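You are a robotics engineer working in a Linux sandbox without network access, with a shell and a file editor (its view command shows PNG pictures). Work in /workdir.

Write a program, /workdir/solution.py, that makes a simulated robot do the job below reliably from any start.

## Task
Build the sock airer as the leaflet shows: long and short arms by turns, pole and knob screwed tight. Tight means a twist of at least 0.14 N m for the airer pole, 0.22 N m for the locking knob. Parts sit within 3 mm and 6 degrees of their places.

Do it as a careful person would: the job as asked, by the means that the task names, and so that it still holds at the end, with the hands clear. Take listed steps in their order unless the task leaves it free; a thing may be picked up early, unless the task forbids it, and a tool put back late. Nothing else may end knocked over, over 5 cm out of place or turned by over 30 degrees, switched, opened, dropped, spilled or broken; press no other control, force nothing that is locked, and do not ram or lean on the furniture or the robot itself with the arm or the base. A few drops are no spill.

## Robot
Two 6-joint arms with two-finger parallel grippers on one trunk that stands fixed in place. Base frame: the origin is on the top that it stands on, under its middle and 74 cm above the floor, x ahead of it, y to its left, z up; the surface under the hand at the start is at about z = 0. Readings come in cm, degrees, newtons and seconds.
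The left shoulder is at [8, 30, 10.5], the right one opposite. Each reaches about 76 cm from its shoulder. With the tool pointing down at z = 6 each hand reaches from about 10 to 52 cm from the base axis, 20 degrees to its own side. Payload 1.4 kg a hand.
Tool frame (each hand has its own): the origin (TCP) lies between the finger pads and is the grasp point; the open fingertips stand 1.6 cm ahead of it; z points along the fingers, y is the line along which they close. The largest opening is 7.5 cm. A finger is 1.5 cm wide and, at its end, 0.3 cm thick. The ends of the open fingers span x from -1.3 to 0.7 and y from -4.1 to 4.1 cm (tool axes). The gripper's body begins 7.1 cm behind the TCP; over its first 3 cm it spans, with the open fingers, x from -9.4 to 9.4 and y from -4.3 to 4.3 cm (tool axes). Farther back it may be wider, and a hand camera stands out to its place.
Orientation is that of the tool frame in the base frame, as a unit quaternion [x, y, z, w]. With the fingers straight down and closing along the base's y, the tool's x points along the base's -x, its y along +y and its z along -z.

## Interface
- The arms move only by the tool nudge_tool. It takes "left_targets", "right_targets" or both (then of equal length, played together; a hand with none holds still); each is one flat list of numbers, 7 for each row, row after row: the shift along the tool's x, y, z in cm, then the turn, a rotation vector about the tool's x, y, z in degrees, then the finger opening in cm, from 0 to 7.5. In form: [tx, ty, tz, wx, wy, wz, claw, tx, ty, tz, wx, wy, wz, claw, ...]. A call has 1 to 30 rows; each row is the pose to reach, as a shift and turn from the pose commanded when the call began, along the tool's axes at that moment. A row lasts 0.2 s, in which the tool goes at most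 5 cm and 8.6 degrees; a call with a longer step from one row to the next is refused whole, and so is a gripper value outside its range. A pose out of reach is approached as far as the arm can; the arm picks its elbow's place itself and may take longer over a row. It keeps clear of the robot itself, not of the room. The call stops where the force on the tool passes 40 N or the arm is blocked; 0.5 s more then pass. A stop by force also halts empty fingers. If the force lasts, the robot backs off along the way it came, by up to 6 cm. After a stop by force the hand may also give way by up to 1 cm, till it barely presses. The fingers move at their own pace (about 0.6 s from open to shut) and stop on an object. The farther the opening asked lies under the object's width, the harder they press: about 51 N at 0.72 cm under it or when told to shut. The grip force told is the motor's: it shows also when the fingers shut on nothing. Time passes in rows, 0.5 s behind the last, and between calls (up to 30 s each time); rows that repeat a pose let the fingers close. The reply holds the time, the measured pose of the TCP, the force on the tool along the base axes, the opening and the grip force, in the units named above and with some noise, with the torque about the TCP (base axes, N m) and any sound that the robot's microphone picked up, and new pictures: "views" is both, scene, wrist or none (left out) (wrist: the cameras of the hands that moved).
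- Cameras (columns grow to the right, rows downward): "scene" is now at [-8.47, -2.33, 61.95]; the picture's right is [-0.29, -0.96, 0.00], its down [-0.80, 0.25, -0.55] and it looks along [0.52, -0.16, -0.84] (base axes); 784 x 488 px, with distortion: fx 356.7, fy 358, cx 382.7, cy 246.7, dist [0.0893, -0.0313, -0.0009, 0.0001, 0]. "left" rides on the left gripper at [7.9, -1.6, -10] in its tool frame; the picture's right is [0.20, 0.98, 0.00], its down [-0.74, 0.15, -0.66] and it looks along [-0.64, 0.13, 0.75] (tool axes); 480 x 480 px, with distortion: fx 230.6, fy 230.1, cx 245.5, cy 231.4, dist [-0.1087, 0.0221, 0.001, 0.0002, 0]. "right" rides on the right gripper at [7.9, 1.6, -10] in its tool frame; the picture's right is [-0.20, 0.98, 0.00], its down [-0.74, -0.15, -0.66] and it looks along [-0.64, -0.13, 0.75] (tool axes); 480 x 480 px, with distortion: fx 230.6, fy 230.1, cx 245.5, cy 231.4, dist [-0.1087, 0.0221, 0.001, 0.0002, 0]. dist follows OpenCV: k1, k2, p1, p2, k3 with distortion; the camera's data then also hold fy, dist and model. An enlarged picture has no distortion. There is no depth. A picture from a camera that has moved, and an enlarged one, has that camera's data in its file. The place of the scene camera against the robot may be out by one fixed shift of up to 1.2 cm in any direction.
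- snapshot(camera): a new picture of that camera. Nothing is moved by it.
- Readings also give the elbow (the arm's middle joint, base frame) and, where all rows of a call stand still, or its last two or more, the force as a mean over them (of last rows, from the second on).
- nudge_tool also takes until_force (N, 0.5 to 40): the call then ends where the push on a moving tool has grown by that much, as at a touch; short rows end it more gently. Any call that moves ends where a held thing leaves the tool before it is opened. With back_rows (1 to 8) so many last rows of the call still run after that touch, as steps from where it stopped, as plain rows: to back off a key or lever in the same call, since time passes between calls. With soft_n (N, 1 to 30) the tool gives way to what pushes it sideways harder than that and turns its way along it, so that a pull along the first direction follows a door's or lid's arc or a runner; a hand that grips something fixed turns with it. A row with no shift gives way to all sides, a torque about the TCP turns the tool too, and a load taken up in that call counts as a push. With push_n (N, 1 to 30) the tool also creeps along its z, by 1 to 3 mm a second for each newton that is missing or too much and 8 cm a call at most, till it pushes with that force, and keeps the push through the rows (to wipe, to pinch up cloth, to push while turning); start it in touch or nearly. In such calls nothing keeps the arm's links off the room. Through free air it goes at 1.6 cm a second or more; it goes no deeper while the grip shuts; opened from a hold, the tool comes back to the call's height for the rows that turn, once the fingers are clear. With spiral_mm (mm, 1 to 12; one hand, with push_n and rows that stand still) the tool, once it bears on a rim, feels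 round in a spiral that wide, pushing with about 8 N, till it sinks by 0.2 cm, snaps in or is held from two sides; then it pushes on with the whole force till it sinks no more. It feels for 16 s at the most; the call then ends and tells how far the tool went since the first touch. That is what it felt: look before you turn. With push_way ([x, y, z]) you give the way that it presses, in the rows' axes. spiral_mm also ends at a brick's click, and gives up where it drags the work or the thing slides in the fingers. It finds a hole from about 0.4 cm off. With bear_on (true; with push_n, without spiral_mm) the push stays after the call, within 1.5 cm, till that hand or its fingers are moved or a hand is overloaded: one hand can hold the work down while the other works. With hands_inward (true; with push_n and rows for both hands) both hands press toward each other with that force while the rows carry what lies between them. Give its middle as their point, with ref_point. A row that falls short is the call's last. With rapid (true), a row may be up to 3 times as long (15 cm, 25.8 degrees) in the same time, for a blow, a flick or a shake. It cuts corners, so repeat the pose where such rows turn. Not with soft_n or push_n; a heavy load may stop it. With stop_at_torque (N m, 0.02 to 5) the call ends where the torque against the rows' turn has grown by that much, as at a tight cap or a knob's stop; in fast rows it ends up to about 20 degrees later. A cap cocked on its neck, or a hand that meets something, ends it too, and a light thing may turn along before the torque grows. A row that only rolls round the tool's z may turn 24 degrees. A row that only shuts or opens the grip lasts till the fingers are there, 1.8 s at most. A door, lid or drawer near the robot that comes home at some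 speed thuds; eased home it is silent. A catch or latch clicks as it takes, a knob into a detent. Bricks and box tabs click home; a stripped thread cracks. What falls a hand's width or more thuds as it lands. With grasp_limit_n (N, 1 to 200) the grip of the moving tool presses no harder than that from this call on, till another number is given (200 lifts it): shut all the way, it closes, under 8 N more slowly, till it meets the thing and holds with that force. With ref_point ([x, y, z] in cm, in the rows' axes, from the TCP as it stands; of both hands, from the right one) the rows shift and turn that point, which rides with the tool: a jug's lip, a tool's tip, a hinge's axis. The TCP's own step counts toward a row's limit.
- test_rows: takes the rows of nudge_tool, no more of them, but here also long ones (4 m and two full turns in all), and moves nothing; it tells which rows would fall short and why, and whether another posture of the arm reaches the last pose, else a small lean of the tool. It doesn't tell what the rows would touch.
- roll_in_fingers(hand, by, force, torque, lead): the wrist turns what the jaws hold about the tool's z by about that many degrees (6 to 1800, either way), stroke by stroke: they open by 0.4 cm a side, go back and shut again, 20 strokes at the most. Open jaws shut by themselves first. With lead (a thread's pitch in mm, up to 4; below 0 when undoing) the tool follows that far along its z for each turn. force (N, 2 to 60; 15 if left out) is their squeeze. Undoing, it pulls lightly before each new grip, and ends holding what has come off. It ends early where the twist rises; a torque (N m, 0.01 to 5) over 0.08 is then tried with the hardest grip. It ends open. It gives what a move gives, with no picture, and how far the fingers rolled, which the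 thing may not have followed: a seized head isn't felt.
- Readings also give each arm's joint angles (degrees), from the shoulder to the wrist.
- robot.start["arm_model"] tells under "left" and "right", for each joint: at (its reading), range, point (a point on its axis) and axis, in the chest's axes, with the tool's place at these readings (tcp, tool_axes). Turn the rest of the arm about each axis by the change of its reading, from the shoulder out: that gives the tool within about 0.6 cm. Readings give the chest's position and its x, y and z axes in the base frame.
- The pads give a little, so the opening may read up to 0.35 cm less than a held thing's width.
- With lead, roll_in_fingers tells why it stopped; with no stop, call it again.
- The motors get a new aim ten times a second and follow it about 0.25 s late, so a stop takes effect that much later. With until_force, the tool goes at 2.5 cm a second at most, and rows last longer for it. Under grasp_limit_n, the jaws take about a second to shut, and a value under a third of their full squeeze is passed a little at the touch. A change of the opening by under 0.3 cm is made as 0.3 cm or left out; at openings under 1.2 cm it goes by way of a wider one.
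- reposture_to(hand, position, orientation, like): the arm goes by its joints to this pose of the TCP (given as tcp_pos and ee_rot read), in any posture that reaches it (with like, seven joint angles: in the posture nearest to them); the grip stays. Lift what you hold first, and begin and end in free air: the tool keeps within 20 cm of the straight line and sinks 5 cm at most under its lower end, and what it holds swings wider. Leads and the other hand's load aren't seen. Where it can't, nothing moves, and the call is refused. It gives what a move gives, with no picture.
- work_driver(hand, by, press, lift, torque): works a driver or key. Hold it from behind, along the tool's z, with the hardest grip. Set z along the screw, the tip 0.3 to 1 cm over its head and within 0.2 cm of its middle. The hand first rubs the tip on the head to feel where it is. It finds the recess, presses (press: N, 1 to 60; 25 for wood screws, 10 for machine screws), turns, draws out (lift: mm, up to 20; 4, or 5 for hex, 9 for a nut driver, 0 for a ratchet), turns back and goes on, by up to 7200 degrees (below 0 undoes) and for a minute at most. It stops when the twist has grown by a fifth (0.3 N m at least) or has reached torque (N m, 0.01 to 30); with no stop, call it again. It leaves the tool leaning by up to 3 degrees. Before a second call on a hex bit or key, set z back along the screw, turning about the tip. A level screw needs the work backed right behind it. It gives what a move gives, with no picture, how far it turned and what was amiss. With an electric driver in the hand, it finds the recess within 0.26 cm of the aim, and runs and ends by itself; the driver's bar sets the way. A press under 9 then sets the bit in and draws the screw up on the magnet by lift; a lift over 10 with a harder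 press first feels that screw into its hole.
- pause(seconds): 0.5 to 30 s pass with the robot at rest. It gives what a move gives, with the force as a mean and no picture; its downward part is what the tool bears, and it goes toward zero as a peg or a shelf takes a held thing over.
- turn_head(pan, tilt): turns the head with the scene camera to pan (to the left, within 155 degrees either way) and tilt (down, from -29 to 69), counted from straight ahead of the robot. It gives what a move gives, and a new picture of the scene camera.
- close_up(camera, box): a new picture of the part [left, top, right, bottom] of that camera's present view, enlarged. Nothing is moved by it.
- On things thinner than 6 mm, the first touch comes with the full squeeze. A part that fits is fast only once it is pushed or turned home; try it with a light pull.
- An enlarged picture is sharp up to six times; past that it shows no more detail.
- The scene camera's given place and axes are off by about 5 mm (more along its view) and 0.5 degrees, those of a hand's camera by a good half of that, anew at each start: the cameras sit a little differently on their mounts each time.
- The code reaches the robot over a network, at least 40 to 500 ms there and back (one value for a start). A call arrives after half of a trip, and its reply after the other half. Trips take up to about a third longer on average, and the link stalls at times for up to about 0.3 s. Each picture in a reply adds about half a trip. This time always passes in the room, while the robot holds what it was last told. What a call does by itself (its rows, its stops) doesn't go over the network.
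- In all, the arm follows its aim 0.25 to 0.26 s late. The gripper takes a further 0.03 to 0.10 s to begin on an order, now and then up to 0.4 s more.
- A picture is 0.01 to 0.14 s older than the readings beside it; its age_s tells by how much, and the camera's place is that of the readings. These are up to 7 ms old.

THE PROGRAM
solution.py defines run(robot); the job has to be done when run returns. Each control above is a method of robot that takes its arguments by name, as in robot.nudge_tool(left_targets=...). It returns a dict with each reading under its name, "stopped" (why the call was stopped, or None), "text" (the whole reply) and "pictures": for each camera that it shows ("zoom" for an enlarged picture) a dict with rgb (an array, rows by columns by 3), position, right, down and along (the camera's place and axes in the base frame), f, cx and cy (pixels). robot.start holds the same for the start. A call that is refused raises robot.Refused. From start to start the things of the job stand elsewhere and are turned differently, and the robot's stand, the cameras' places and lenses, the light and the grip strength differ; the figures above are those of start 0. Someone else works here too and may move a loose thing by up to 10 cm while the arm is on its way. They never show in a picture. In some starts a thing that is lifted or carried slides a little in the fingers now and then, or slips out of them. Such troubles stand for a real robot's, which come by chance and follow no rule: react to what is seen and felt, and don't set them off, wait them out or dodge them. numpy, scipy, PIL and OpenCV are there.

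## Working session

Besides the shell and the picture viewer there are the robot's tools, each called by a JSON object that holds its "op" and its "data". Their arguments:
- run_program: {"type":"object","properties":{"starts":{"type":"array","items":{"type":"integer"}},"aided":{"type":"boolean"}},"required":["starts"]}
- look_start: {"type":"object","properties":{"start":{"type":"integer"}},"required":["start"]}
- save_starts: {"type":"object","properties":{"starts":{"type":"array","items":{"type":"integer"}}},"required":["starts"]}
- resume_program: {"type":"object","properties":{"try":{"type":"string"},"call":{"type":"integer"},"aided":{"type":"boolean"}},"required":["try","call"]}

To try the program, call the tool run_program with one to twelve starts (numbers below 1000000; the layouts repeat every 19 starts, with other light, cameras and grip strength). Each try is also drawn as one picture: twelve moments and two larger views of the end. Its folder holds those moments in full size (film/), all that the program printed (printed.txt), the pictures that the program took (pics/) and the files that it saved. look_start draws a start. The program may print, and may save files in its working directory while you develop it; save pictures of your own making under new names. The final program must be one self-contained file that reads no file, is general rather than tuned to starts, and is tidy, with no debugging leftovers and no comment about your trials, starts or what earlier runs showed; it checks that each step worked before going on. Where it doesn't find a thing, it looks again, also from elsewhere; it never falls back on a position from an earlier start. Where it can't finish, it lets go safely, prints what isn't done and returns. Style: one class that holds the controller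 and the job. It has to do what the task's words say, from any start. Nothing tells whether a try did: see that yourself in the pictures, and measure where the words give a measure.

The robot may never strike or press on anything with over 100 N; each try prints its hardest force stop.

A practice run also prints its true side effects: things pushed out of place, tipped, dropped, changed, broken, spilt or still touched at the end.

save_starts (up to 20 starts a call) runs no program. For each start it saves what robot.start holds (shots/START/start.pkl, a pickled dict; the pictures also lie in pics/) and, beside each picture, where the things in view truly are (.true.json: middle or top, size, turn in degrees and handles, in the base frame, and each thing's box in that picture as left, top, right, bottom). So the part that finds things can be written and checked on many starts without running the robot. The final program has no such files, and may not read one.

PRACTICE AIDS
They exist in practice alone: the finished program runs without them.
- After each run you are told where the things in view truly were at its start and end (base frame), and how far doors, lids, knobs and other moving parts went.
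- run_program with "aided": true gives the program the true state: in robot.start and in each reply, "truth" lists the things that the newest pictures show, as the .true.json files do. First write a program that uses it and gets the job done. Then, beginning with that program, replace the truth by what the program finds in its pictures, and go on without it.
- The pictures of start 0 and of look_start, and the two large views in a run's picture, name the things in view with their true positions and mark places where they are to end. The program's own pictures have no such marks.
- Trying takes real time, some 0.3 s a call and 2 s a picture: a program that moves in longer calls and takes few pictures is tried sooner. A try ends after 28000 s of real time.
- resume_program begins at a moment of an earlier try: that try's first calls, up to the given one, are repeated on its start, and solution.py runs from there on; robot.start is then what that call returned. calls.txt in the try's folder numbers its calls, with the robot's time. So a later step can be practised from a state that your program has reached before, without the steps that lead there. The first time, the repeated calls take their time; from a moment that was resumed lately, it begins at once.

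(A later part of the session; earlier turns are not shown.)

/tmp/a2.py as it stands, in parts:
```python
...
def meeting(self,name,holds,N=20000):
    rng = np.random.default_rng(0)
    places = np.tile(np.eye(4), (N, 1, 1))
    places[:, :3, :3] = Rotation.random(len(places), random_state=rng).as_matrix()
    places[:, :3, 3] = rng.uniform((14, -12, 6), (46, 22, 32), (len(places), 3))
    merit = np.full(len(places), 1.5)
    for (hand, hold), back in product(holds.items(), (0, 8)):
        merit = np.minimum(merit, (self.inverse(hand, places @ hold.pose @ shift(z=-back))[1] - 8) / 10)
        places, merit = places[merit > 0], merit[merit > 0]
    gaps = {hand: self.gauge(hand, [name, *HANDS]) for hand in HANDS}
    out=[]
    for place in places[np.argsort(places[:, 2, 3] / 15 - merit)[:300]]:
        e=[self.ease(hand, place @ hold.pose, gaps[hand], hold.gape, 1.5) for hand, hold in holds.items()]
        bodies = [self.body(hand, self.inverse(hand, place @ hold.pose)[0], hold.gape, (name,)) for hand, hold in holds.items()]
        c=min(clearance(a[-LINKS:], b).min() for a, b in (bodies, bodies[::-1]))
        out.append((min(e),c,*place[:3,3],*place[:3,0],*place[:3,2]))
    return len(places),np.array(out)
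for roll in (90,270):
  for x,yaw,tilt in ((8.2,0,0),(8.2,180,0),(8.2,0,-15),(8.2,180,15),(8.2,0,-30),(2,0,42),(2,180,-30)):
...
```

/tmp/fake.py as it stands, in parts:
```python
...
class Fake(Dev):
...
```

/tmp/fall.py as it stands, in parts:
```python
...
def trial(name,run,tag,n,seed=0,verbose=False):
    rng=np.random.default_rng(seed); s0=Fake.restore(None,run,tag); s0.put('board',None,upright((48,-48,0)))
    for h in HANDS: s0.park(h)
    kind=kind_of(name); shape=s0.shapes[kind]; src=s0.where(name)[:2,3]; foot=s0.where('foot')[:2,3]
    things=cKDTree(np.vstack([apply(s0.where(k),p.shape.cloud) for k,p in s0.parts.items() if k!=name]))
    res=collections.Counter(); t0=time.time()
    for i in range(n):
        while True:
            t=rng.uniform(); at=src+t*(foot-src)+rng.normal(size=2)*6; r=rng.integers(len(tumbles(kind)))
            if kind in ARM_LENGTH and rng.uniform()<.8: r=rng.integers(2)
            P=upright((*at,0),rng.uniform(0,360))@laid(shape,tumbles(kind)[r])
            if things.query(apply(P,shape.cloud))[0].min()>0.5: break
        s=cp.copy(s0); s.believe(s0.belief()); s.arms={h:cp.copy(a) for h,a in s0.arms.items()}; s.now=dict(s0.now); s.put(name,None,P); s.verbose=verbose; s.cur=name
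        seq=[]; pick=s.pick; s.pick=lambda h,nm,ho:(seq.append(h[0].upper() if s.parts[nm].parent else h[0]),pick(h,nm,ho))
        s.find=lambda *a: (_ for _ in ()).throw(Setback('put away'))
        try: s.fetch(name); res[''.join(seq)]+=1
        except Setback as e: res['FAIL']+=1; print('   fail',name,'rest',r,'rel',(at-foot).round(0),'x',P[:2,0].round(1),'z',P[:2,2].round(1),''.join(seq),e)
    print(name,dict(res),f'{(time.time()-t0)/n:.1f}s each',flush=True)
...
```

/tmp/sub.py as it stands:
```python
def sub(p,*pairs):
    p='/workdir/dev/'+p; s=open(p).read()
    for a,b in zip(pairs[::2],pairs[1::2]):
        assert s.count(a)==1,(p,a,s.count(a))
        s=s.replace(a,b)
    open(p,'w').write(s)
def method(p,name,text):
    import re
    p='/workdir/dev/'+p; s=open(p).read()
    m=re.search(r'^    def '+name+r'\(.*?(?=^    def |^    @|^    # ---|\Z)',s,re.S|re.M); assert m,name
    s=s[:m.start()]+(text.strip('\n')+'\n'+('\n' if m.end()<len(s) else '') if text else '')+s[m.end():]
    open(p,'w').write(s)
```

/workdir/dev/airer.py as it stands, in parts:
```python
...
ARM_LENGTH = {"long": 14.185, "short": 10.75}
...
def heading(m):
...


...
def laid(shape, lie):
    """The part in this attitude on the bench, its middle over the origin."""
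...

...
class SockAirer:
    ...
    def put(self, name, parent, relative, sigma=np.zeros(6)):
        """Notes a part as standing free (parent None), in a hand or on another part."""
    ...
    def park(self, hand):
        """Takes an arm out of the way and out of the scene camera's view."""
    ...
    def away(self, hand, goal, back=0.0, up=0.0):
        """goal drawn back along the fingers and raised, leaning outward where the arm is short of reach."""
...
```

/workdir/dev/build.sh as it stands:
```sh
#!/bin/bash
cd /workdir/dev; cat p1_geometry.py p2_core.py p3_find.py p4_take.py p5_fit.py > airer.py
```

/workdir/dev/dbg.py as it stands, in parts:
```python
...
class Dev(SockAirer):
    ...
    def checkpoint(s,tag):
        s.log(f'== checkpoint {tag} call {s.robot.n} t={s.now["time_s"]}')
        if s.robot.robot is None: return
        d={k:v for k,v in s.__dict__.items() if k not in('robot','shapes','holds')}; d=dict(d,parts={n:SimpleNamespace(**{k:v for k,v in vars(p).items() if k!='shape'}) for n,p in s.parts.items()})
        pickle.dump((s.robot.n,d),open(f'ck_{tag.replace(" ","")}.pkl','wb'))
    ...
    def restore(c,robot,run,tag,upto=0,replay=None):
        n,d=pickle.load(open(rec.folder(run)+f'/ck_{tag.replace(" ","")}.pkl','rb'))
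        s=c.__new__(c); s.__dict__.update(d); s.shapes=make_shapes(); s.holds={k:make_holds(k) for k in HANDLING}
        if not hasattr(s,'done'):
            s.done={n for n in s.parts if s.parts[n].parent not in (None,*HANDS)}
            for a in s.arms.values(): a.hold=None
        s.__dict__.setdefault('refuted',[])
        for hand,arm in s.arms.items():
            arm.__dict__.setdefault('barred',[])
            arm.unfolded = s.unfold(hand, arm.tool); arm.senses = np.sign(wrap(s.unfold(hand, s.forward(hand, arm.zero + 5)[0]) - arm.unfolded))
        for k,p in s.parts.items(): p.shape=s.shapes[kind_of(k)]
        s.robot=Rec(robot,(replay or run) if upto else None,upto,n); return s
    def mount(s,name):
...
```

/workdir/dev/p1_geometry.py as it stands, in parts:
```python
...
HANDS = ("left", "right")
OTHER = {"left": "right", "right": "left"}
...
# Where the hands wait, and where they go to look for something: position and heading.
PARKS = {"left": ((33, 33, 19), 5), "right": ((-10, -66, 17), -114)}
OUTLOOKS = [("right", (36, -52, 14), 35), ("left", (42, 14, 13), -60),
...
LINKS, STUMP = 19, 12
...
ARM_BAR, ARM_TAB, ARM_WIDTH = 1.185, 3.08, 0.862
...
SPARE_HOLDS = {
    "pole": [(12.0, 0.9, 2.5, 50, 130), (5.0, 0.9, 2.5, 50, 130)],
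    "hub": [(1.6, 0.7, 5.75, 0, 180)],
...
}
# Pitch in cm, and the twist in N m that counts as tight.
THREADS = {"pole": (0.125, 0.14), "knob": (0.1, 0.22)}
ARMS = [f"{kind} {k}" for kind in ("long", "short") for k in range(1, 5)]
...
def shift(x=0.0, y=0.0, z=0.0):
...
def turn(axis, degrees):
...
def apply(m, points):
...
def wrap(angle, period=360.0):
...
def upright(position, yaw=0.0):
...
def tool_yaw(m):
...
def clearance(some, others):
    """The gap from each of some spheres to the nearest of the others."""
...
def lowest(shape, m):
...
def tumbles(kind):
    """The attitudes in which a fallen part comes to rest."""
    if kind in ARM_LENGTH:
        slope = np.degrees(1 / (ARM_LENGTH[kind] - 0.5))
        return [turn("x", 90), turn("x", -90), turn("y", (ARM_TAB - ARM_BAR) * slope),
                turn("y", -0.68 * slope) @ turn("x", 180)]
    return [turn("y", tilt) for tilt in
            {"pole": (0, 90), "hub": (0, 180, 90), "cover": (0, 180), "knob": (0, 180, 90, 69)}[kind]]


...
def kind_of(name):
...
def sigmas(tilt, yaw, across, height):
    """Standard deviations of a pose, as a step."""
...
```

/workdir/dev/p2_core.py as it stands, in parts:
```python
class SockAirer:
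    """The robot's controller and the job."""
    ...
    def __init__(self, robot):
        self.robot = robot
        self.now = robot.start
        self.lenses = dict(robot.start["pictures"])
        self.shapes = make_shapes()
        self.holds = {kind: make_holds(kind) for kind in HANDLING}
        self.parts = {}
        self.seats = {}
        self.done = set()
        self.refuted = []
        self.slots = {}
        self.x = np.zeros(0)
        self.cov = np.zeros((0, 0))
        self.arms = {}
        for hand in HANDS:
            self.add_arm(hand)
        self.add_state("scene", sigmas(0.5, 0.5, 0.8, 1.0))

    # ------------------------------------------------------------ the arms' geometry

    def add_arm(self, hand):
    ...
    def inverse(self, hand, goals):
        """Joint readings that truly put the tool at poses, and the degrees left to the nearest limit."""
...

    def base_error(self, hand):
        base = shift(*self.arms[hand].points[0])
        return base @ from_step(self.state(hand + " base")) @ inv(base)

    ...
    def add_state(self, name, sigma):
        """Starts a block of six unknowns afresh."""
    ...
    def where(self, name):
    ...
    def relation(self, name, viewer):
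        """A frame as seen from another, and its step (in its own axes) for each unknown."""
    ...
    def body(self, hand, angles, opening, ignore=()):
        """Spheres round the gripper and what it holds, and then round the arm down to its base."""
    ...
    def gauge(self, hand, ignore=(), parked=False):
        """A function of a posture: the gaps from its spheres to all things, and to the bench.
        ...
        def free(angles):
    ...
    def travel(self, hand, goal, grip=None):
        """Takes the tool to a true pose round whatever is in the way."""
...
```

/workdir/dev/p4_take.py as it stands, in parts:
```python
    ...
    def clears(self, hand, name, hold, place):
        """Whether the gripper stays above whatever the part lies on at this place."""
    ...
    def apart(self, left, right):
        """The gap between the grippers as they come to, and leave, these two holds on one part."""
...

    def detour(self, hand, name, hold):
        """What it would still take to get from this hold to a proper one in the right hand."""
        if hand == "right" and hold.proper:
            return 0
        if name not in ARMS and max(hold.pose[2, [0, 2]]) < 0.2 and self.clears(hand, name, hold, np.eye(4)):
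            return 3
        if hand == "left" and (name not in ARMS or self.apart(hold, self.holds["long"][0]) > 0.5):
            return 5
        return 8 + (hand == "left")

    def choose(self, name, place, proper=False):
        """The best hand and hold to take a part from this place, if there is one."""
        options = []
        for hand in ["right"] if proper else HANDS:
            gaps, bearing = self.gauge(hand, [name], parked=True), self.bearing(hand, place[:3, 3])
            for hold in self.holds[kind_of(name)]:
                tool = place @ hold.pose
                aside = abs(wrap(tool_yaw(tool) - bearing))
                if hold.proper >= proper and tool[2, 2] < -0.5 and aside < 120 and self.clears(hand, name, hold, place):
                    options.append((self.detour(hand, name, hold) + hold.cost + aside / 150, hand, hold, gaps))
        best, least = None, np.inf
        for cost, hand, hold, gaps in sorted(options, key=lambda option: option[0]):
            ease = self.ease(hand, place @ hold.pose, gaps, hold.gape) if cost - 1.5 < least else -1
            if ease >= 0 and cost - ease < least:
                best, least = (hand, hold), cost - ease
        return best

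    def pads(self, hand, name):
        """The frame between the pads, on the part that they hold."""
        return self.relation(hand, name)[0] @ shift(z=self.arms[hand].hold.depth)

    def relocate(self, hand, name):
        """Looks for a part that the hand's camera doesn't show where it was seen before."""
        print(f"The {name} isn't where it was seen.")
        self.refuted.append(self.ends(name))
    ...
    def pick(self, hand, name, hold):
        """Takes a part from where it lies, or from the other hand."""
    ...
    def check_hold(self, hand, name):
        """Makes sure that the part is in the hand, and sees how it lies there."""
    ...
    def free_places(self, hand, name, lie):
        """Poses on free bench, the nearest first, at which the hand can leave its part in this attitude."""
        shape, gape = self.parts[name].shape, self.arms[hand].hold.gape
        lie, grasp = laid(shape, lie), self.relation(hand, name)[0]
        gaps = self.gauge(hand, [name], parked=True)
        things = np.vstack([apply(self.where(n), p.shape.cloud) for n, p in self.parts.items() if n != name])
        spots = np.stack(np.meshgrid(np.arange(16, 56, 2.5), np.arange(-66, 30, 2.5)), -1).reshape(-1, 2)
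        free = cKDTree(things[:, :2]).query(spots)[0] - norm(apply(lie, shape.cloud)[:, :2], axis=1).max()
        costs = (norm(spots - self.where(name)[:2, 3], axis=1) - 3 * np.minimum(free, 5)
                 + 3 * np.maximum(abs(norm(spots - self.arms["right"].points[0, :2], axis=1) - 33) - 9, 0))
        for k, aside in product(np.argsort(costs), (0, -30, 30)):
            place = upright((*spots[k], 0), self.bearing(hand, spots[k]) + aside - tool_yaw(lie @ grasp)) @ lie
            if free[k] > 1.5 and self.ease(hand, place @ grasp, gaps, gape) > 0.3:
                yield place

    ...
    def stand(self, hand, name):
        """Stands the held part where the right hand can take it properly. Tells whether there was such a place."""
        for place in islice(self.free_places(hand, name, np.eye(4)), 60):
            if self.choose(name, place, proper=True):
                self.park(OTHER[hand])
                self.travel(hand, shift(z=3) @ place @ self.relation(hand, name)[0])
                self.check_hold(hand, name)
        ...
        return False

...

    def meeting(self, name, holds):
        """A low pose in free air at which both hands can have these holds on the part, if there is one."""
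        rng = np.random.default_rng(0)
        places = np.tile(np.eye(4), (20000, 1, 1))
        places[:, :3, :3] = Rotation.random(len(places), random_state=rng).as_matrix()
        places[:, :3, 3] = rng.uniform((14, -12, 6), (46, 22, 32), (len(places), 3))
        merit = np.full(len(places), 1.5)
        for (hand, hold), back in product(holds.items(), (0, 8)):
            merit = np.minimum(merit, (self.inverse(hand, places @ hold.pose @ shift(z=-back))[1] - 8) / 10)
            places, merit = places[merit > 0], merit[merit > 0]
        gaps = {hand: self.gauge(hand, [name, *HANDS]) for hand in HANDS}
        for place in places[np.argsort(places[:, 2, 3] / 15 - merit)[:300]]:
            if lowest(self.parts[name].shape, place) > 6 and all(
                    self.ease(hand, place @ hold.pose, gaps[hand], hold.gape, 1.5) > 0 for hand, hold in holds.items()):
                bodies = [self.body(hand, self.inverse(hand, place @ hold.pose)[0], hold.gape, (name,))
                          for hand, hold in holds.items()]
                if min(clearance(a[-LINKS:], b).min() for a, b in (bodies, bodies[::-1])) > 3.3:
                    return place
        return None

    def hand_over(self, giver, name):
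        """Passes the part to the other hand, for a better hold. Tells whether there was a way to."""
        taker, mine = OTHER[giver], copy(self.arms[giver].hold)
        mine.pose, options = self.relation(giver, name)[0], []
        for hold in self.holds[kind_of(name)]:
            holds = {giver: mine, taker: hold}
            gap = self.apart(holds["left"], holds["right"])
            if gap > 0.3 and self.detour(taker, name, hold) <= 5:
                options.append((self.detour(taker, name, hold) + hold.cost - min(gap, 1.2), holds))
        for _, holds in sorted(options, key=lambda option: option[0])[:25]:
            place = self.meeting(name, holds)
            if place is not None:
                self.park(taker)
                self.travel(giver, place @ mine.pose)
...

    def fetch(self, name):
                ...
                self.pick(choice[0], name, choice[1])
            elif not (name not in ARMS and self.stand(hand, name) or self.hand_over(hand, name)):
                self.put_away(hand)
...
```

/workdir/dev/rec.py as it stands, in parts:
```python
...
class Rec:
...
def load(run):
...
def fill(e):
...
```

```bash
cd /workdir; sed -i 's/N=20000/N=300000/; s/rng.uniform((14, -12, 6), (46, 22, 32)/rng.uniform((10, -25, 6), (52, 28, 42)/; s/for roll in (90,270)/for roll in (90,)/' /tmp/a2.py; python /tmp/a2.py; python - <<'E'
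import sys; sys.path.insert(0,'/workdir/dev')
from dbg import *
s=Dev.restore(None,'027_start156','rec444'); print(s.arms['left'].limits)
import glob
for d in sorted(glob.glob('/workdir/runs/02[137]_*')):
    L=rec.load(d.split('/')[-1])
    for n,(name,kw,r,f) in L.items():
        if name=='nudge_tool' and not isinstance(r,str) and 'out of reach' in r['text']:
            t=[l for l in r['text'].split('\n') if 'out of reach' in l][0]
            print(d[-12:],n,'L' if 'left_targets' in kw else 'R',r['left_tcp_pos'],r['right_tcp_pos'],t[:150])
E
```

```text
left [[-0.97  0.    0.26  7.95]
 [ 0.26 -0.    0.97 -1.29]
 [ 0.    1.    0.   -0.58]
 [ 0.    0.    0.    1.  ]]
90 8.2 0 0 y -1.3 apart 1.4 reach 108 ease ok 3 clear [12.3 12.3 11.7] [31.  -0.3 20.6  0.2  0.5 -0.9 -1.   0.3 -0.1] 1.1s
90 8.2 180 0 y -1.3 apart -0.1 reach 440 ease ok 24 clear [11.2 11.1 10.8] [ 15.1 -11.1  12.8  -0.5   0.6  -0.6  -0.9  -0.3   0.4] 2.0s
90 8.2 0 -15 y -1.4 apart 1.7 reach 100 ease ok 1 clear [13.1] [ 29.6 -13.8   7.1   0.3   0.9  -0.3  -0.9   0.3   0.3] 1.0s
90 8.2 180 15 y -1.4 apart 0.8 reach 454 ease ok 19 clear [12.5 12.4 11.9] [ 10.2 -10.9  11.5  -0.7   0.7  -0.1  -0.4  -0.2   0.9] 2.1s
90 8.2 0 -30 y -1.4 apart 1.8 reach 101 ease ok 1 clear [13.6] [ 29.6 -13.8   7.1   0.3   0.9  -0.3  -0.9   0.3   0.3] 1.0s
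90 2 0 42 y -1.3 apart 0.7 reach 89 ease ok 0 clear   0.9s
90 2 180 -30 y -1.4 apart 0.6 reach 436 ease ok 11 clear [10.1  9.9  9.9] [11.2 -8.7 11.5 -0.9  0.  -0.4 -0.4 -0.3  0.8] 2.0s
[[-148.  173.]
 [ -88.  118.]
 [  20.  175.]
 [ -88.   88.]
 [   2.  178.]
 [-118.  118.]]
021_start108 119 R [32.99, 32.91, 18.87] [22.88, 26.87, 3.49] right hand out of reach, approached as far as the arm can: row 2 (row 2: the arm would meet the other arm; short by 0.5 cm and 0.0 degrees)
021_start111 510 R [32.5, 32.92, 18.55] [16.3, -40.24, 10.12] right hand out of reach, approached as far as the arm can: row 13 (row 13: the arm would meet the robot's body; short by 0.5 cm and 3.0 degrees)
021_start111 512 R [32.5, 32.92, 18.55] [16.3, -40.24, 10.12] right hand out of reach, approached as far as the arm can: row 1 (row 1: the arm would meet the robot's body; short by 0.4 cm and 0.0 degrees)
021_start111 514 R [32.5, 32.92, 18.55] [16.3, -40.24, 10.12] right hand out of reach, approached as far as the arm can: row 1 (row 1: the arm would meet the robot's body; short by 0.5 cm and 0.0 degrees)
021_start111 515 R [32.5, 32.92, 18.55] [16.3, -40.24, 10.12] right hand out of reach, approached as far as the arm can: row 1 (row 1: the arm would meet the robot's body; short by 0.8 cm and 1.0 degrees)
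021_start111 516 R [32.5, 32.92, 18.55] [16.3, -40.24, 10.12] right hand out of reach, approached as far as the arm can: row 1 (row 1: the arm would meet the robot's body; short by 0.8 cm and 1.0 degrees)
021_start111 528 R [32.5, 32.93, 18.55] [16.09, -41.18, 9.6] right hand out of reach, approached as far as the arm can: row 18 (row 18: the arm would meet the robot's body; short by 1.0 cm and 3.0 degrees)
021_start111 530 R [32.5, 32.92, 18.55] [16.15, -41.1, 9.49] right hand out of reach, approached as far as the arm can: row 1 (row 1: the arm would meet the robot's body; short by 0.3 cm and 0.0 degrees)
021_start111 532 R [32.5, 32.92, 18.55] [16.14, -41.1, 9.49] right hand out of reach, approached as far as the arm can: row 1 (row 1: the arm would meet the robot's body; short by 0.4 cm and 0.0 degrees)
021_start111 533 R [32.5, 32.92, 18.55] [16.14, -41.1, 9.49] right hand out of reach, approached as far as the arm can: row 1 (row 1: the arm would meet the robot's body; short by 0.8 cm and 0.0 degrees)
021_start111 534 R [32.5, 32.92, 18.55] [16.14, -41.1, 9.49] right hand out of reach, approached as far as the arm can: row 1 (row 1: the arm would meet the robot's body; short by 0.7 cm and 0.0 degrees)
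021_start111 546 R [32.5, 32.92, 18.55] [16.25, -40.94, 9.68] right hand out of reach, approached as far as the arm can: row 18 (row 18: the arm would meet the robot's body; short by 0.6 cm and 2.0 degrees)
021_start111 548 R [32.5, 32.92, 18.55] [16.24, -40.92, 9.68] right hand out of reach, approached as far as the arm can: row 1 (row 1: the arm would meet the robot's body; short by 0.5 cm and 0.0 degrees)
021_start111 550 R [32.5, 32.92, 18.55] [16.24, -40.92, 9.68] right hand out of reach, approached as far as the arm can: row 1 (row 1: the arm would meet the robot's body; short by 0.5 cm and 0.0 degrees)
021_start111 551 R [32.5, 32.92, 18.55] [16.24, -40.92, 9.68] right hand out of reach, approached as far as the arm can: row 1 (row 1: the arm would meet the robot's body; short by 0.8 cm and 0.0 degrees)
021_start111 552 R [32.5, 32.92, 18.55] [16.24, -40.92, 9.68] right hand out of reach, approached as far as the arm can: row 1 (row 1: the arm would meet the robot's body; short by 0.8 cm and 0.0 degrees)
021_start111 564 R [32.5, 32.93, 18.55] [16.19, -41.14, 9.48] right hand out of reach, approached as far as the arm can: row 18 (row 18: the arm would meet the robot's body; short by 1.0 cm and 3.0 degrees)
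021_start111 566 R [32.5, 32.92, 18.55] [16.2, -41.12, 9.48] right hand out of reach, approached as far as the arm can: row 1 (row 1: the arm would meet the robot's body; short by 0.4 cm and 0.0 degrees)
021_start111 568 R [32.5, 32.92, 18.55] [16.2, -41.12, 9.48] right hand out of reach, approached as far as the arm can: row 1 (row 1: the arm would meet the robot's body; short by 0.4 cm and 0.0 degrees)
021_start111 569 R [32.5, 32.92, 18.55] [16.2, -41.12, 9.48] right hand out of reach, approached as far as the arm can: row 1 (row 1: the arm would meet the robot's body; short by 0.7 cm and 0.0 degrees)
021_start111 570 R [32.5, 32.92, 18.55] [16.2, -41.12, 9.48] right hand out of reach, approached as far as the arm can: row 1 (row 1: the arm would meet the robot's body; short by 0.7 cm and 0.0 degrees)
021_start111 582 R [32.5, 32.92, 18.55] [16.35, -40.97, 9.46] right hand out of reach, approached as far as the arm can: row 18 (row 18: the arm would meet the robot's body; short by 0.7 cm and 2.0 degrees)
021_start111 584 R [32.5, 32.92, 18.55] [16.35, -40.93, 9.43] right hand out of reach, approached as far as the arm can: row 1 (row 1: the arm would meet the robot's body; short by 0.5 cm and 0.0 degrees)
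021_start111 586 R [32.5, 32.92, 18.55] [16.35, -40.93, 9.43] right hand out of reach, approached as far as the arm can: row 1 (row 1: the arm would meet the robot's body; short by 0.4 cm and 0.0 degrees)
021_start111 587 R [32.5, 32.92, 18.55] [16.35, -40.93, 9.43] right hand out of reach, approached as far as the arm can: row 1 (row 1: the arm would meet the robot's body; short by 0.7 cm and 0.0 degrees)
021_start111 588 R [32.5, 32.92, 18.55] [16.35, -40.93, 9.43] right hand out of reach, approached as far as the arm can: row 1 (row 1: the arm would meet the robot's body; short by 0.8 cm and 0.0 degrees)
021_start111 600 R [32.5, 32.93, 18.55] [16.33, -41.11, 9.49] right hand out of reach, approached as far as the arm can: row 18 (row 18: the arm would meet the robot's body; short by 0.7 cm and 2.0 degrees)
021_start111 602 R [32.5, 32.92, 18.55] [16.32, -41.07, 9.42] right hand out of reach, approached as far as the arm can: row 1 (row 1: the arm would meet the robot's body; short by 0.4 cm and 0.0 degrees)
021_start111 604 R [32.5, 32.92, 18.55] [16.32, -41.07, 9.42] right hand out of reach, approached as far as the arm can: row 1 (row 1: the arm would meet the robot's body; short by 0.5 cm and 0.0 degrees)
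021_start111 605 R [32.5, 32.92, 18.55] [16.32, -41.07, 9.42] right hand out of reach, approached as far as the arm can: row 1 (row 1: the arm would meet the robot's body; short by 0.8 cm and 0.0 degrees)
021_start111 606 R [32.5, 32.92, 18.55] [16.32, -41.07, 9.42] right hand out of reach, approached as far as the arm can: row 1 (row 1: the arm would meet the robot's body; short by 0.8 cm and 0.0 degrees)
021_start111 618 R [32.5, 32.93, 18.55] [16.23, -40.98, 9.55] right hand out of reach, approached as far as the arm can: row 18 (row 18: the arm would meet the robot's body; short by 0.7 cm and 2.0 degrees)
021_start111 620 R [32.5, 32.92, 18.55] [16.22, -40.98, 9.56] right hand out of reach, approached as far as the arm can: row 1 (row 1: the arm would meet the robot's body; short by 0.4 cm and 0.0 degrees)
021_start111 622 R [32.5, 32.92, 18.55] [16.22, -40.98, 9.56] right hand out of reach, approached as far as the arm can: row 1 (row 1: the arm would meet the robot's body; short by 0.5 cm and 0.0 degrees)
021_start111 623 R [32.5, 32.92, 18.55] [16.22, -40.98, 9.56] right hand out of reach, approached as far as the arm can: row 1 (row 1: the arm would meet the robot's body; short by 0.7 cm and 0.0 degrees)
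021_start111 624 R [32.5, 32.92, 18.55] [16.22, -40.98, 9.56] right hand out of reach, approached as far as the arm can: row 1 (row 1: the arm would meet the robot's body; short by 0.8 cm and 0.0 degrees)
021_start111 636 R [32.5, 32.92, 18.55] [16.3, -41.01, 9.31] right hand out of reach, approached as far as the arm can: row 18 (row 18: the arm would meet the robot's body; short by 0.5 cm and 1.0 degrees)
021_start111 638 R [32.5, 32.92, 18.55] [16.31, -41.0, 9.31] right hand out of reach, approached as far as the arm can: row 1 (row 1: the arm would meet the robot's body; short by 0.5 cm and 0.0 degrees)
021_start111 640 R [32.5, 32.92, 18.55] [16.31, -41.0, 9.31] right hand out of reach, approached as far as the arm can: row 1 (row 1: the arm would meet the robot's body; short by 0.4 cm and 0.0 degrees)
021_start111 641 R [32.5, 32.92, 18.55] [16.31, -41.0, 9.31] right hand out of reach, approached as far as the arm can: row 1 (row 1: the arm would meet the robot's body; short by 0.7 cm and 0.0 degrees)
021_start111 642 R [32.5, 32.92, 18.55] [16.31, -41.0, 9.31] right hand out of reach, approached as far as the arm can: row 1 (row 1: the arm would meet the robot's body; short by 0.8 cm and 0.0 degrees)
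021_start111 654 R [32.5, 32.93, 18.55] [16.3, -41.0, 9.53] right hand out of reach, approached as far as the arm can: row 18 (row 18: the arm would meet the robot's body; short by 0.7 cm and 2.0 degrees)
021_start111 656 R [32.5, 32.92, 18.55] [16.3, -40.92, 9.49] right hand out of reach, approached as far as the arm can: row 1 (row 1: the arm would meet the robot's body; short by 0.4 cm and 0.0 degrees)
021_start111 658 R [32.5, 32.92, 18.55] [16.3, -40.92, 9.49] right hand out of reach, approached as far as the arm can: row 1 (row 1: the arm would meet the robot's body; short by 0.5 cm and 0.0 degrees)
021_start111 659 R [32.5, 32.92, 18.55] [16.3, -40.92, 9.49] right hand out of reach, approached as far as the arm can: row 1 (row 1: the arm would meet the robot's body; short by 0.8 cm and 0.0 degrees)
021_start111 660 R [32.5, 32.92, 18.55] [16.3, -40.92, 9.49] right hand out of reach, approached as far as the arm can: row 1 (row 1: the arm would meet the robot's body; short by 0.7 cm and 0.0 degrees)
021_start111 672 R [32.51, 32.92, 18.55] [16.15, -41.02, 9.78] right hand out of reach, approached as far as the arm can: row 18 (row 18: the arm would meet the robot's body; short by 0.9 cm and 3.0 degrees)
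021_start111 674 R [32.51, 32.92, 18.55] [16.17, -41.0, 9.78] right hand out of reach, approached as far as the arm can: row 1 (row 1: the arm would meet the robot's body; short by 0.4 cm and 0.0 degrees)
021_start111 676 R [32.51, 32.92, 18.55] [16.17, -41.0, 9.78] right hand out of reach, approached as far as the arm can: row 1 (row 1: the arm would meet the robot's body; short by 0.4 cm and 0.0 degrees)
021_start111 677 R [32.51, 32.92, 18.55] [16.17, -41.0, 9.78] right hand out of reach, approached as far as the arm can: row 1 (row 1: the arm would meet the robot's body; short by 0.8 cm and 0.0 degrees)
021_start111 678 R [32.51, 32.92, 18.55] [16.17, -41.0, 9.78] right hand out of reach, approached as far as the arm can: row 1 (row 1: the arm would meet the robot's body; short by 0.8 cm and 0.0 degrees)
023_start118 415 R [32.99, 32.96, 18.96] [26.64, 24.56, 10.11] right hand out of reach, approached as far as the arm can: row 1 (row 1: the arm would meet the other arm; short by 0.5 cm and 0.0 degrees)
023_start127 125 R [32.89, 33.01, 18.86] [22.63, 27.0, 3.59] right hand out of reach, approached as far as the arm can: row 2 (row 2: the arm would meet the other arm; short by 0.4 cm and 0.0 degrees)
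023_start127 127 R [32.89, 33.01, 18.86] [25.9, 25.33, 3.75] right hand out of reach, approached as far as the arm can: row 3 (row 3: the arm would meet the other arm; short by 3.1 cm and 3.0 degrees)
027_start159 133 L [24.47, -12.53, 16.13] [39.53, -10.69, 8.62] left hand out of reach, approached as far as the arm can: row 28 (row 28: the arm would meet the other arm; short by 0.7 cm and 1.0 degrees)
```

```bash
cd /workdir; cp dev/airer.py dev/airer_027.py; cat /tmp/fake.py; cat /tmp/fake19.py; grep -n "note_state\|self.note" dev/p[2-5]_*.py | grep -v v1 | grep -v p3_job | cut -c1-110
```

```text
"""kinematic dry run: no pictures, looks always succeed"""
import sys,time; sys.path.insert(0,'/workdir/dev')
from dbg import *
class Fake(Dev):
    verbose=False
    def look(s,camera,names,*a,**k): return dict.fromkeys(names,1.0)
    def log(s,*a):
        if s.verbose and a[0].startswith('--'): print(*a)
    def note_state(s,*a): pass
    def checkpoint(s,*a): pass
    def play(s,hand,postures,grip=None,**o):
        arm=s.arms[hand]; prev=s.forward(hand,arm.angles)[0]
        for a in postures:
            m=s.forward(hand,a)[0]; st=to_step(inv(prev)@m); prev=m
            if norm(st[3:])>5 or np.degrees(norm(st[:3]))>8.6: print('ROW TOO LONG',norm(st[3:]),np.degrees(norm(st[:3])))
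            s.minroom=min(getattr(s,'minroom',99),(a-arm.limits[:,0]).min(),(arm.limits[:,1]-a).min())
            if s.held(hand): s.top=max(getattr(s,'top',0),m[2,3]); s.carry=getattr(s,'carry',0)+1
        arm.angles=np.array(postures[-1]); arm.read=prev; s.rows=getattr(s,'rows',0)+len(postures)
        return 'stop_at_torque' in o and s.offset(s.cur)[2]<0.03
    def twist(s): return 0.1 if s.offset(s.cur)[2]>0.02 else 0.7
    def set_grip(s,hand,opening,force=None):
        s.arms[hand].grip=opening; s.now[hand+'_opening']=opening or s.arms[hand].hold.width; s.now[hand+'_grip_force']=0 if opening else 40; return s.now[hand+'_opening']
    def mount(s,name):
        s.cur=name; t=time.time(); s.minroom=99; s.rows=s.top=s.carry=0; SockAirer.mount(s,name); print(f'{name}: {time.time()-t:.1f}s rows {s.rows}/{s.carry} room {s.minroom:.0f} top {s.top:.0f}',end=' | ')
    def recover(s): raise SystemExit(s.why)
    def build(s):
        for n in ORDER: s.mount(n)
if __name__=='__main__':
    import airer; airer.print=lambda *a:None
    for r in ('020_start0','020_start5','020_start13'):
        s=Fake.restore(None,r,'pole'); s.verbose=False; s.build(); print()
import sys; sys.path.insert(0,'/tmp')
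from fake import *
import airer,json,glob; airer.print=lambda *a:None
def world(k):
    runs={0:"020_start0",**{(n%19):f"021_start{n}" for n in range(100,112)},**{(n%19):f"023_start{n}" for n in (112,113,114,115,116,117,118,119,123,126,127,130)}}
    if k in runs:
        s=Fake.restore(None,runs[k],'pole')
        if all(n in s.parts for n in ORDER): return s
    s=Fake.restore(None,runs.get(k,'020_start0'),'pole')
    T=json.load(open(glob.glob(f'/workdir/shots/{k}/pics/*scene.true.json')[0]))['things']; cnt={'long':0,'short':0}
    for t in T:
        nm=t['name']; c=t['centre']
        if 'arm' in nm:
            kind=nm.split()[0]; cnt[kind]+=1; s.put(f'{kind} {cnt[kind]}',None,shift(c[0]-ARM_LENGTH[kind]/2,c[1],RACK_TOP))
        elif 'leaf' not in nm:
            kind='cover' if 'cover' in nm else nm.split()[-1]
            s.put(kind,None,upright((c[0],c[1],t['foot_top_z'][0]),t['yaw']*(kind=='hub')) if t["tilt"]<5 else shift(c[0],c[1],0)@laid(s.shapes[kind],turn("y",t["tilt"])))
    for kind in ARM_LENGTH:
        middle=np.mean([s.where(n) for n in ARMS if kind in n],0); s.put('rack '+kind,None,upright((*middle[:2,3],0)))
    s.put('board',None,upright((*s.where('pole')[:2,3],0))@shift(y=7.5))
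    return s
def go(s):
    while len(s.done)<len(ORDER):
        n=s.next_part(); seq=[]; pick=Fake.pick.__get__(s); s.pick=lambda h,nm,ho:(seq.append(h[0].upper() if s.parts[nm].parent else h[0]),pick(h,nm,ho))
        t=time.time(); s.cur=n; s.minroom=99; s.rows=s.top=s.carry=0
        try: SockAirer.mount(s,n)
        except Setback as e: print('FAIL',n,e,seq); return
        print(f'{n[0]+n[-1]}:{"".join(seq)} {s.carry}r {time.time()-t:.0f}s',end=' | ',flush=True)
    s.finish(); print()
if __name__=='__main__':
    for k in map(int,sys.argv[1:]):
        print(k,end=' ')
        go(world(k))
dev/p2_core.py:264:        self.note(camera, picture, shares, surprise)
dev/p4_take.py:103:        self.note_state("at", name, hand)
dev/p4_take.py:106:        self.note_state("shut", name, hand)
dev/p4_take.py:131:        self.note_state("held", name, hand)
dev/p4_take.py:162:        self.note_state("down", name, None)
dev/p5_fit.py:41:        self.note_state("watch", name, how.base)
dev/p5_fit.py:66:            self.note_state("crept", name, how.base)
dev/p5_fit.py:117:        self.note_state(f"twists {np.round(twists, 2)} friction {friction:.2f}", name, HANDL
dev/p5_fit.py:133:            self.note_state(f"stroke {self.twist():.2f}", name, how.base)
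dev/p5_fit.py:342:    def note_state(self, *what):
```

```bash
cd /workdir; python - <<'E'
import sys; sys.path.insert(0,'/tmp')
from sub import *
sub('p1_geometry.py',
'''    """The attitudes in which a fallen part comes to rest."""''','''    """The attitudes in which a part comes to rest, the upright one first."""''',
'''        return [turn("x", 90), turn("x", -90), turn("y", (ARM_TAB - ARM_BAR) * slope),
                turn("y", -0.68 * slope) @ turn("x", 180)]''','''        return [turn("y", (ARM_TAB - ARM_BAR) * slope), turn("x", 90), turn("x", -90),
                turn("y", -0.68 * slope) @ turn("x", 180)]''',
'''    "pole": [(12.0, 0.9, 2.5, 50, 130), (5.0, 0.9, 2.5, 50, 130)],''','''    "pole": [(height, 0.9, 2.5, 50, 130) for height in (1.5, 5.0, 8.5, 12.0)],''',
'''PARKS = {"left": ((33, 33, 19), 5),''','''PARKS = {"left": ((33, 37, 19), 10),''',
'''# Pitch in cm,''','''# What it costs to set a part down and take it anew, to hand it over, and to have no plan for a better hold.
RETAKE, HANDOVER, NO_PLAN = 3, 5, 12
# Pitch in cm,''')
sub('p2_core.py','''        self.add_state("scene", sigmas(0.5, 0.5, 0.8, 1.0))
''','''        self.add_state("scene", sigmas(0.5, 0.5, 0.8, 1.0))
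        self.first_cov = self.cov.copy()
        self.stances = self.sample_stances()
''','''    def base_error(self, hand):''','''    def sample_stances(self, count=150000):
        """Random poses between the arms that the left hand can take up."""
        rng = np.random.default_rng(0)
        tools = np.tile(np.eye(4), (count, 1, 1))
        tools[:, :3, :3] = Rotation.random(count, random_state=rng).as_matrix()
        tools[:, :3, 3] = rng.uniform((12, -16, 7), (50, 24, 36), (count, 3))
        return tools[np.minimum(*(self.inverse("left", tools @ shift(z=-back))[1] for back in (0, 8))) > 8]

    def base_error(self, hand):''')
method('p4_take.py','detour','''
    def detour(self, hand, name, hold):
        """What it takes, short of a handover, to get from this hold to a proper one in the right hand."""
        if hand == "right" and hold.proper:
            return 0
        lie = tumbles(kind_of(name))[0]
        return RETAKE if max((lie @ hold.pose)[2, [0, 2]]) < 0.25 and self.clears(hand, name, hold, lie) else NO_PLAN
''')
method('p4_take.py','choose','''
    def choose(self, name, place, proper=False):
        """The best hand and hold to take a part from this place, if there is one."""
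        options, feasible = [], []
        for hand in ["right"] if proper else HANDS:
            gaps, bearing = self.gauge(hand, [name], parked=True), self.bearing(hand, place[:3, 3])
            for hold in self.holds[kind_of(name)]:
                tool = place @ hold.pose
                aside = abs(wrap(tool_yaw(tool) - bearing))
                if hold.proper >= proper and tool[2, 2] < -0.5 and aside < 120 and self.clears(hand, name, hold, place):
                    options.append((self.detour(hand, name, hold), hold.cost + aside / 150, hand, hold, gaps))
        for detour, cost, hand, hold, gaps in sorted(options, key=lambda option: option[:2]):
            if all(detour + cost - 1.5 < sum(other[:2]) for other in feasible):
                ease = self.ease(hand, place @ hold.pose, gaps, hold.gape)
                if ease >= (0.1 if proper else -0.25):
                    feasible.append((detour, cost - ease + 20 * max(-ease, 0), hand, hold))
        best, least = None, np.inf
        for detour, cost, hand, hold in sorted(feasible, key=lambda option: sum(option[:2]))[:40]:
            exchange = detour == NO_PLAN and self.exchange(hand, name, hold, least - cost)
            cost += exchange.cost if exchange else detour
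            if cost < least:
                best, least = (hand, hold), cost
        return best
''')
method('p4_take.py','meeting','''
    def meeting(self, name, holds):
        """A low pose in free air at which both hands can have these holds on the part, if there is one."""
        places, merit = self.stances @ inv(holds["left"].pose), 1.5
        for hand, back in product(("right", "left"), (0, 8)):
            room = self.inverse(hand, places @ (holds[hand].pose @ shift(z=-back)))[1]
            merit = np.minimum(merit, (room - 8) / 10)
            places, merit = places[merit > 0], merit[merit > 0]
        gaps = {hand: self.gauge(hand, [name, *HANDS]) for hand in HANDS if len(places)}
        for place in places[np.argsort(places[:, 2, 3] / 15 - merit)][::len(places) // 150 + 1]:
            if lowest(self.parts[name].shape, place) > 6 and all(
                    self.ease(hand, place @ hold.pose, gaps[hand], hold.gape, 1.5) > 0 for hand, hold in holds.items()):
                bodies = [[self.body(hand, self.inverse(hand, place @ hold.pose @ shift(z=-back))[0], hold.gape, [name])
                           for back in (0, 8)] for hand, hold in holds.items()]
                if all(clearance(a[-LINKS:], b).min() > 3.3 for a, b in (*product(*bodies), *product(*bodies[::-1]))):
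                    return place
        return None

    def exchange(self, giver, name, mine, budget=NO_PLAN):
        """The best way to pass a part on from this hold, if there is one that costs less than budget."""
        taker, options = OTHER[giver], []
        for hold in self.holds[kind_of(name)] if budget > HANDOVER + RETAKE * (taker == "left") else ():
            cost, holds = HANDOVER + self.detour(taker, name, hold), {giver: mine, taker: hold}
            gap = self.apart(holds["left"], holds["right"]) if cost < min(budget, NO_PLAN) else 0
            if gap > 0.3:
                options.append((cost + hold.cost - min(gap, 1.2), cost, holds))
        for _, cost, holds in sorted(options, key=lambda option: option[0])[:25]:
            place = self.meeting(name, holds)
            if place is not None:
                return SimpleNamespace(cost=cost, hold=holds[taker], place=place)
        return None
''')
method('p4_take.py','hand_over','''
    def hand_over(self, giver, name):
        """Passes the part to the other hand, for a better hold. Tells whether there was a way to."""
        mine = copy(self.arms[giver].hold)
        mine.pose = self.relation(giver, name)[0]
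        exchange = self.exchange(giver, name, mine)
        if exchange:
            self.park(OTHER[giver])
            self.travel(giver, exchange.place @ mine.pose)
            self.check_hold(giver, name)
            self.pick(OTHER[giver], name, exchange.hold)
        return bool(exchange)
''')
sub('p4_take.py','''            elif not (name not in ARMS and self.stand(hand, name) or self.hand_over(hand, name)):''',
'''            elif not (self.stand(hand, name) or self.hand_over(hand, name)):''',
'''        for place in islice(self.free_places(hand, name, np.eye(4)), 60):''',
'''        able = self.detour(hand, name, self.arms[hand].hold) <= RETAKE
        for place in islice(self.free_places(hand, name, tumbles(kind_of(name))[0]), 150 * able):''',
'''product(np.argsort(costs), (0, -30, 30)):
            place = upright((*spots[k], 0), self.bearing(hand, spots[k]) + aside - tool_yaw(lie @ grasp)) @ lie
            if free[k] > 1.5 and self.ease''','''product(np.argsort(costs), (0, -30, 30, -60, 60)):
            place = upright((*spots[k], 0), self.bearing(hand, spots[k]) + aside - tool_yaw(lie @ grasp)) @ lie
            if things.query(apply(place, shape.sketch)[:, :2])[0].min() > 2.5 and self.ease''',
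'''        things = np.vstack([apply(self.where(n), p.shape.cloud) for n, p in self.parts.items() if n != name])
''','''        things = cKDTree(np.vstack([apply(self.where(n), p.shape.cloud)[:, :2]
                                    for n, p in self.parts.items() if n != name]))
''','''        free = cKDTree(things[:, :2]).query(spots)[0] - norm(apply(lie, shape.cloud)[:, :2], axis=1).max()
        costs = (norm(spots - self.where(name)[:2, 3], axis=1) - 3 * np.minimum(free, 5)
''','''        costs = (norm(spots - self.where(name)[:2, 3], axis=1) - 3 * np.minimum(things.query(spots)[0], 9)
''')
sub('dbg.py','''        s.robot=Rec(robot,(replay or run) if upto else None,upto,n); return s''','''        if not hasattr(s,'first_cov'): s.first_cov=SockAirer(SimpleNamespace(start=rec.fill(rec.load(run)[0]))).first_cov
        s.stances=s.sample_stances()
        s.robot=Rec(robot,(replay or run) if upto else None,upto,n); return s''',"k not in('robot','shapes','holds')","k not in('robot','shapes','holds','stances')")
E
cd dev; ./build.sh; grep -n "self.clears(hand, name, hold, place)" p4_take.py | awk '{print length($0)}'; sed -i 's/if kind in ARM_LENGTH and rng.uniform()<.8: r=rng.integers(2)/if kind in ARM_LENGTH and rng.uniform()<.7: r=1+rng.integers(2)/' /tmp/fall.py
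(timeout 550 python /tmp/fall.py long_1 short_3 pole > /tmp/f1.txt 2>&1 &) ; timeout 550 python /tmp/fall.py short_1 hub cover knob > /tmp/f2.txt 2>&1; sleep 5; cat /tmp/f1.txt /tmp/f2.txt | cut -c1-170
```

```text
123
   fail long 1 rest 2 rel [-18.  26.] x [ 0.6 -0.8] z [0.8 0.6] lR put away
long 1 {'lR': 9, 'rLr': 4, 'r': 1, 'lr': 1, 'FAIL': 1} 6.1s each
   fail short 3 rest 2 rel [-10. -12.] x [-1.  -0.2] z [ 0.2 -1. ]  neither hand can take the short 3
   fail short 3 rest 0 rel [ -9. -12.] x [-0.7  0.7] z [-0.1  0.1] r put away
   fail short 3 rest 1 rel [-16.  -6.] x [1.  0.1] z [ 0.1 -1. ] r there is no clear way for the right hand
   fail short 3 rest 2 rel [-6. -9.] x [-0.7  0.7] z [-0.7 -0.7] rL put away
   fail short 3 rest 2 rel [-21. -15.] x [-0.1  1. ] z [-1.  -0.1]  neither hand can take the short 3
   fail short 3 rest 1 rel [ -9. -12.] x [-1.   0.2] z [0.2 1. ] rL put away
   fail short 3 rest 3 rel [-12.  -8.] x [0.9 0.4] z [0.1 0. ]  neither hand can take the short 3
short 3 {'rr': 1, 'rLr': 7, 'FAIL': 7, 'r': 1} 8.8s each
   fail pole rest 1 rel [ 24. -40.] x [0. 0.] z [0.6 0.8]  neither hand can take the pole
pole {'r': 13, 'rLr': 1, 'FAIL': 1, 'rr': 1} 1.9s each
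   fail short 1 rest 0 rel [-9. -9.] x [-0.7  0.7] z [-0.1  0.1] r put away
   fail short 1 rest 1 rel [-16.  -5.] x [1.  0.1] z [ 0.1 -1. ]  neither hand can take the short 1
   fail short 1 rest 2 rel [-21. -12.] x [-0.1  1. ] z [-1.  -0.1]  neither hand can take the short 1
   fail short 1 rest 2 rel [ -9. -16.] x [ 0.9 -0.4] z [0.4 0.9] rL put away
   fail short 1 rest 2 rel [-12. -17.] x [0.4 0.9] z [-0.9  0.4] rL put away
short 1 {'rr': 1, 'rLr': 9, 'FAIL': 5, 'r': 1} 8.7s each
   fail hub rest 2 rel [-13.  18.] x [-0.  0.] z [-0.4  0.9] l put away
   fail hub rest 2 rel [-21.  11.] x [0. 0.] z [0.8 0.5] l put away
hub {'r': 6, 'FAIL': 2, 'lR': 6, 'rLr': 2} 4.5s each
   fail cover rest 0 rel [10. 14.] x [ 0.5 -0.9] z [0. 0.] r there is no clear way for the right hand
cover {'r': 5, 'lR': 10, 'FAIL': 1} 3.7s each
   fail knob rest 3 rel [10. -8.] x [-0.3 -0.1] z [-0.9 -0.4] r there is no clear way for the right hand
knob {'r': 5, 'rLr': 7, 'rr': 3, 'FAIL': 1} 7.5s each
```

```bash
cd /workdir; cat > /tmp/a3.py <<'E'
import sys; sys.path.insert(0,'/tmp')
from fall import *
def setup(name,rest,rel,x=None,z=None,run='020_start0'):
    s=Fake.restore(None,run,name); s.put('board',None,upright((48,-48,0)))
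    for h in HANDS: s.park(h)
    kind=kind_of(name); shape=s.shapes[kind]; lie=laid(shape,tumbles(kind)[rest])
    ax=0 if kind in ARM_LENGTH or abs(lie[2,2])>.9 else 2; v=x if ax==0 else z
    yaw=np.degrees(np.arctan2(v[1],v[0])-np.arctan2(lie[1,ax],lie[0,ax]))
    s.put(name,None,upright((*(s.where('foot')[:2,3]+rel),0),yaw)@lie); s.cur=name; s.verbose=True; return s
def why(s,hand,goal,gaps,opening):
    out=[]
    for back, up in ((0, 0), (8, 0), (3, 0), (0, 1.5), (4, 1.5)):
        angles, room = s.inverse(hand, s.away(hand, goal, back, up) if back + up else goal)
        t,b=gaps(angles,opening)[:,:-6]
        out.append(f'room {room:.0f} fing {t[:20].min():.1f} body {t[20:].min():.1f}@{20+t[20:].argmin()}/{len(t)} bench {b[20:].min():.1f}')
    return out
if __name__=='__main__':
    name='short 1'; s=setup(name,0,(-9,-9),(-.7,.7))
    h,hold=s.choose(name,s.where(name)); s.pick(h,name,hold)
    t=time.time()
    for k,place in enumerate(islice(s.free_places(h,name,tumbles('short')[0]),150)):
        if k%10==0:
            hp=s.holds['short'][0]; print(place[:2,3].round(0),round(heading(place)),s.clears('right',name,hp,place),why(s,'right',place@hp.pose,s.gauge('right',[name],parked=True),hp.gape)[:2])
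    print(k,time.time()-t)
E
python /tmp/a3.py
```

```text
-- pick short 1 right from None mid [ 24.5 -27.5   1. ] lean 11 low 0.0 x [-0.7   0.7  -0.18] hold [8.7 0.  0.6] tilt 15 
[ 30. -34.] 147 True ['room -38 fing 4.2 body 1.0@35/48 bench 7.5', 'room -40 fing 4.1 body 1.4@26/48 bench 13.1']
[18. -1.] -113 True ['room -59 fing 6.9 body 5.3@29/48 bench 7.5', 'room -59 fing 10.1 body 10.1@20/48 bench 12.9']
[24. -4.] -125 True ['room -59 fing 5.3 body 2.9@35/48 bench 7.5', 'room -59 fing 5.0 body 2.4@28/48 bench 12.9']
[18.  1.] -111 True ['room -59 fing 6.4 body 5.5@29/48 bench 7.5', 'room -59 fing 9.7 body 9.5@20/48 bench 12.7']
[18. -7.] -118 True ['room -59 fing 8.9 body 9.4@26/48 bench 7.5', 'room -59 fing 5.5 body 1.7@22/48 bench 12.8']
[ 13. -58.] 53 True ['room -9 fing 3.8 body 12.0@22/48 bench 7.5', 'room -13 fing 15.3 body 12.6@22/48 bench 13.1']
[ 20. -62.] 139 True ['room -33 fing 4.3 body 15.0@20/48 bench 7.5', 'room -35 fing 18.3 body 14.2@20/48 bench 12.7']
[ 13. -67.] 47 True ['room -8 fing 20.2 body 18.2@22/48 bench 7.5', 'room -11 fing 19.6 body 15.8@22/48 bench 12.4']
[ 28. -69.] 146 True ['room -33 fing 22.3 body 17.4@34/48 bench 7.5', 'room -34 fing 15.5 body 11.0@20/48 bench 10.6']
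[22. -9.] -127 True ['room -59 fing 4.9 body 4.5@22/48 bench 7.5', 'room -59 fing 3.0 body -1.0@22/48 bench 12.7']
[ 15. -70.] 49 True ['room -8 fing 23.1 body 18.8@34/48 bench 7.5', 'room -11 fing 19.4 body 15.2@22/48 bench 11.9']
[ 31. -70.] 122 True ['room -64 fing 21.5 body 16.4@34/48 bench 7.5', 'room -64 fing 17.3 body 12.6@21/48 bench 10.5']
[ 15. -71.] 76 True ['room -37 fing 22.4 body 17.7@22/48 bench 7.5', 'room -38 fing 17.9 body 13.2@22/48 bench 11.5']
[ 18. -59.] 88 True ['room -37 fing 1.3 body 4.7@26/48 bench 7.5', 'room -39 fing 5.4 body 13.0@22/48 bench 13.0']
[ 16. -51.] 92 True ['room -38 fing 3.9 body 5.4@26/48 bench 7.5', 'room -40 fing 6.5 body 8.7@22/48 bench 13.1']
149 1.163686752319336
```

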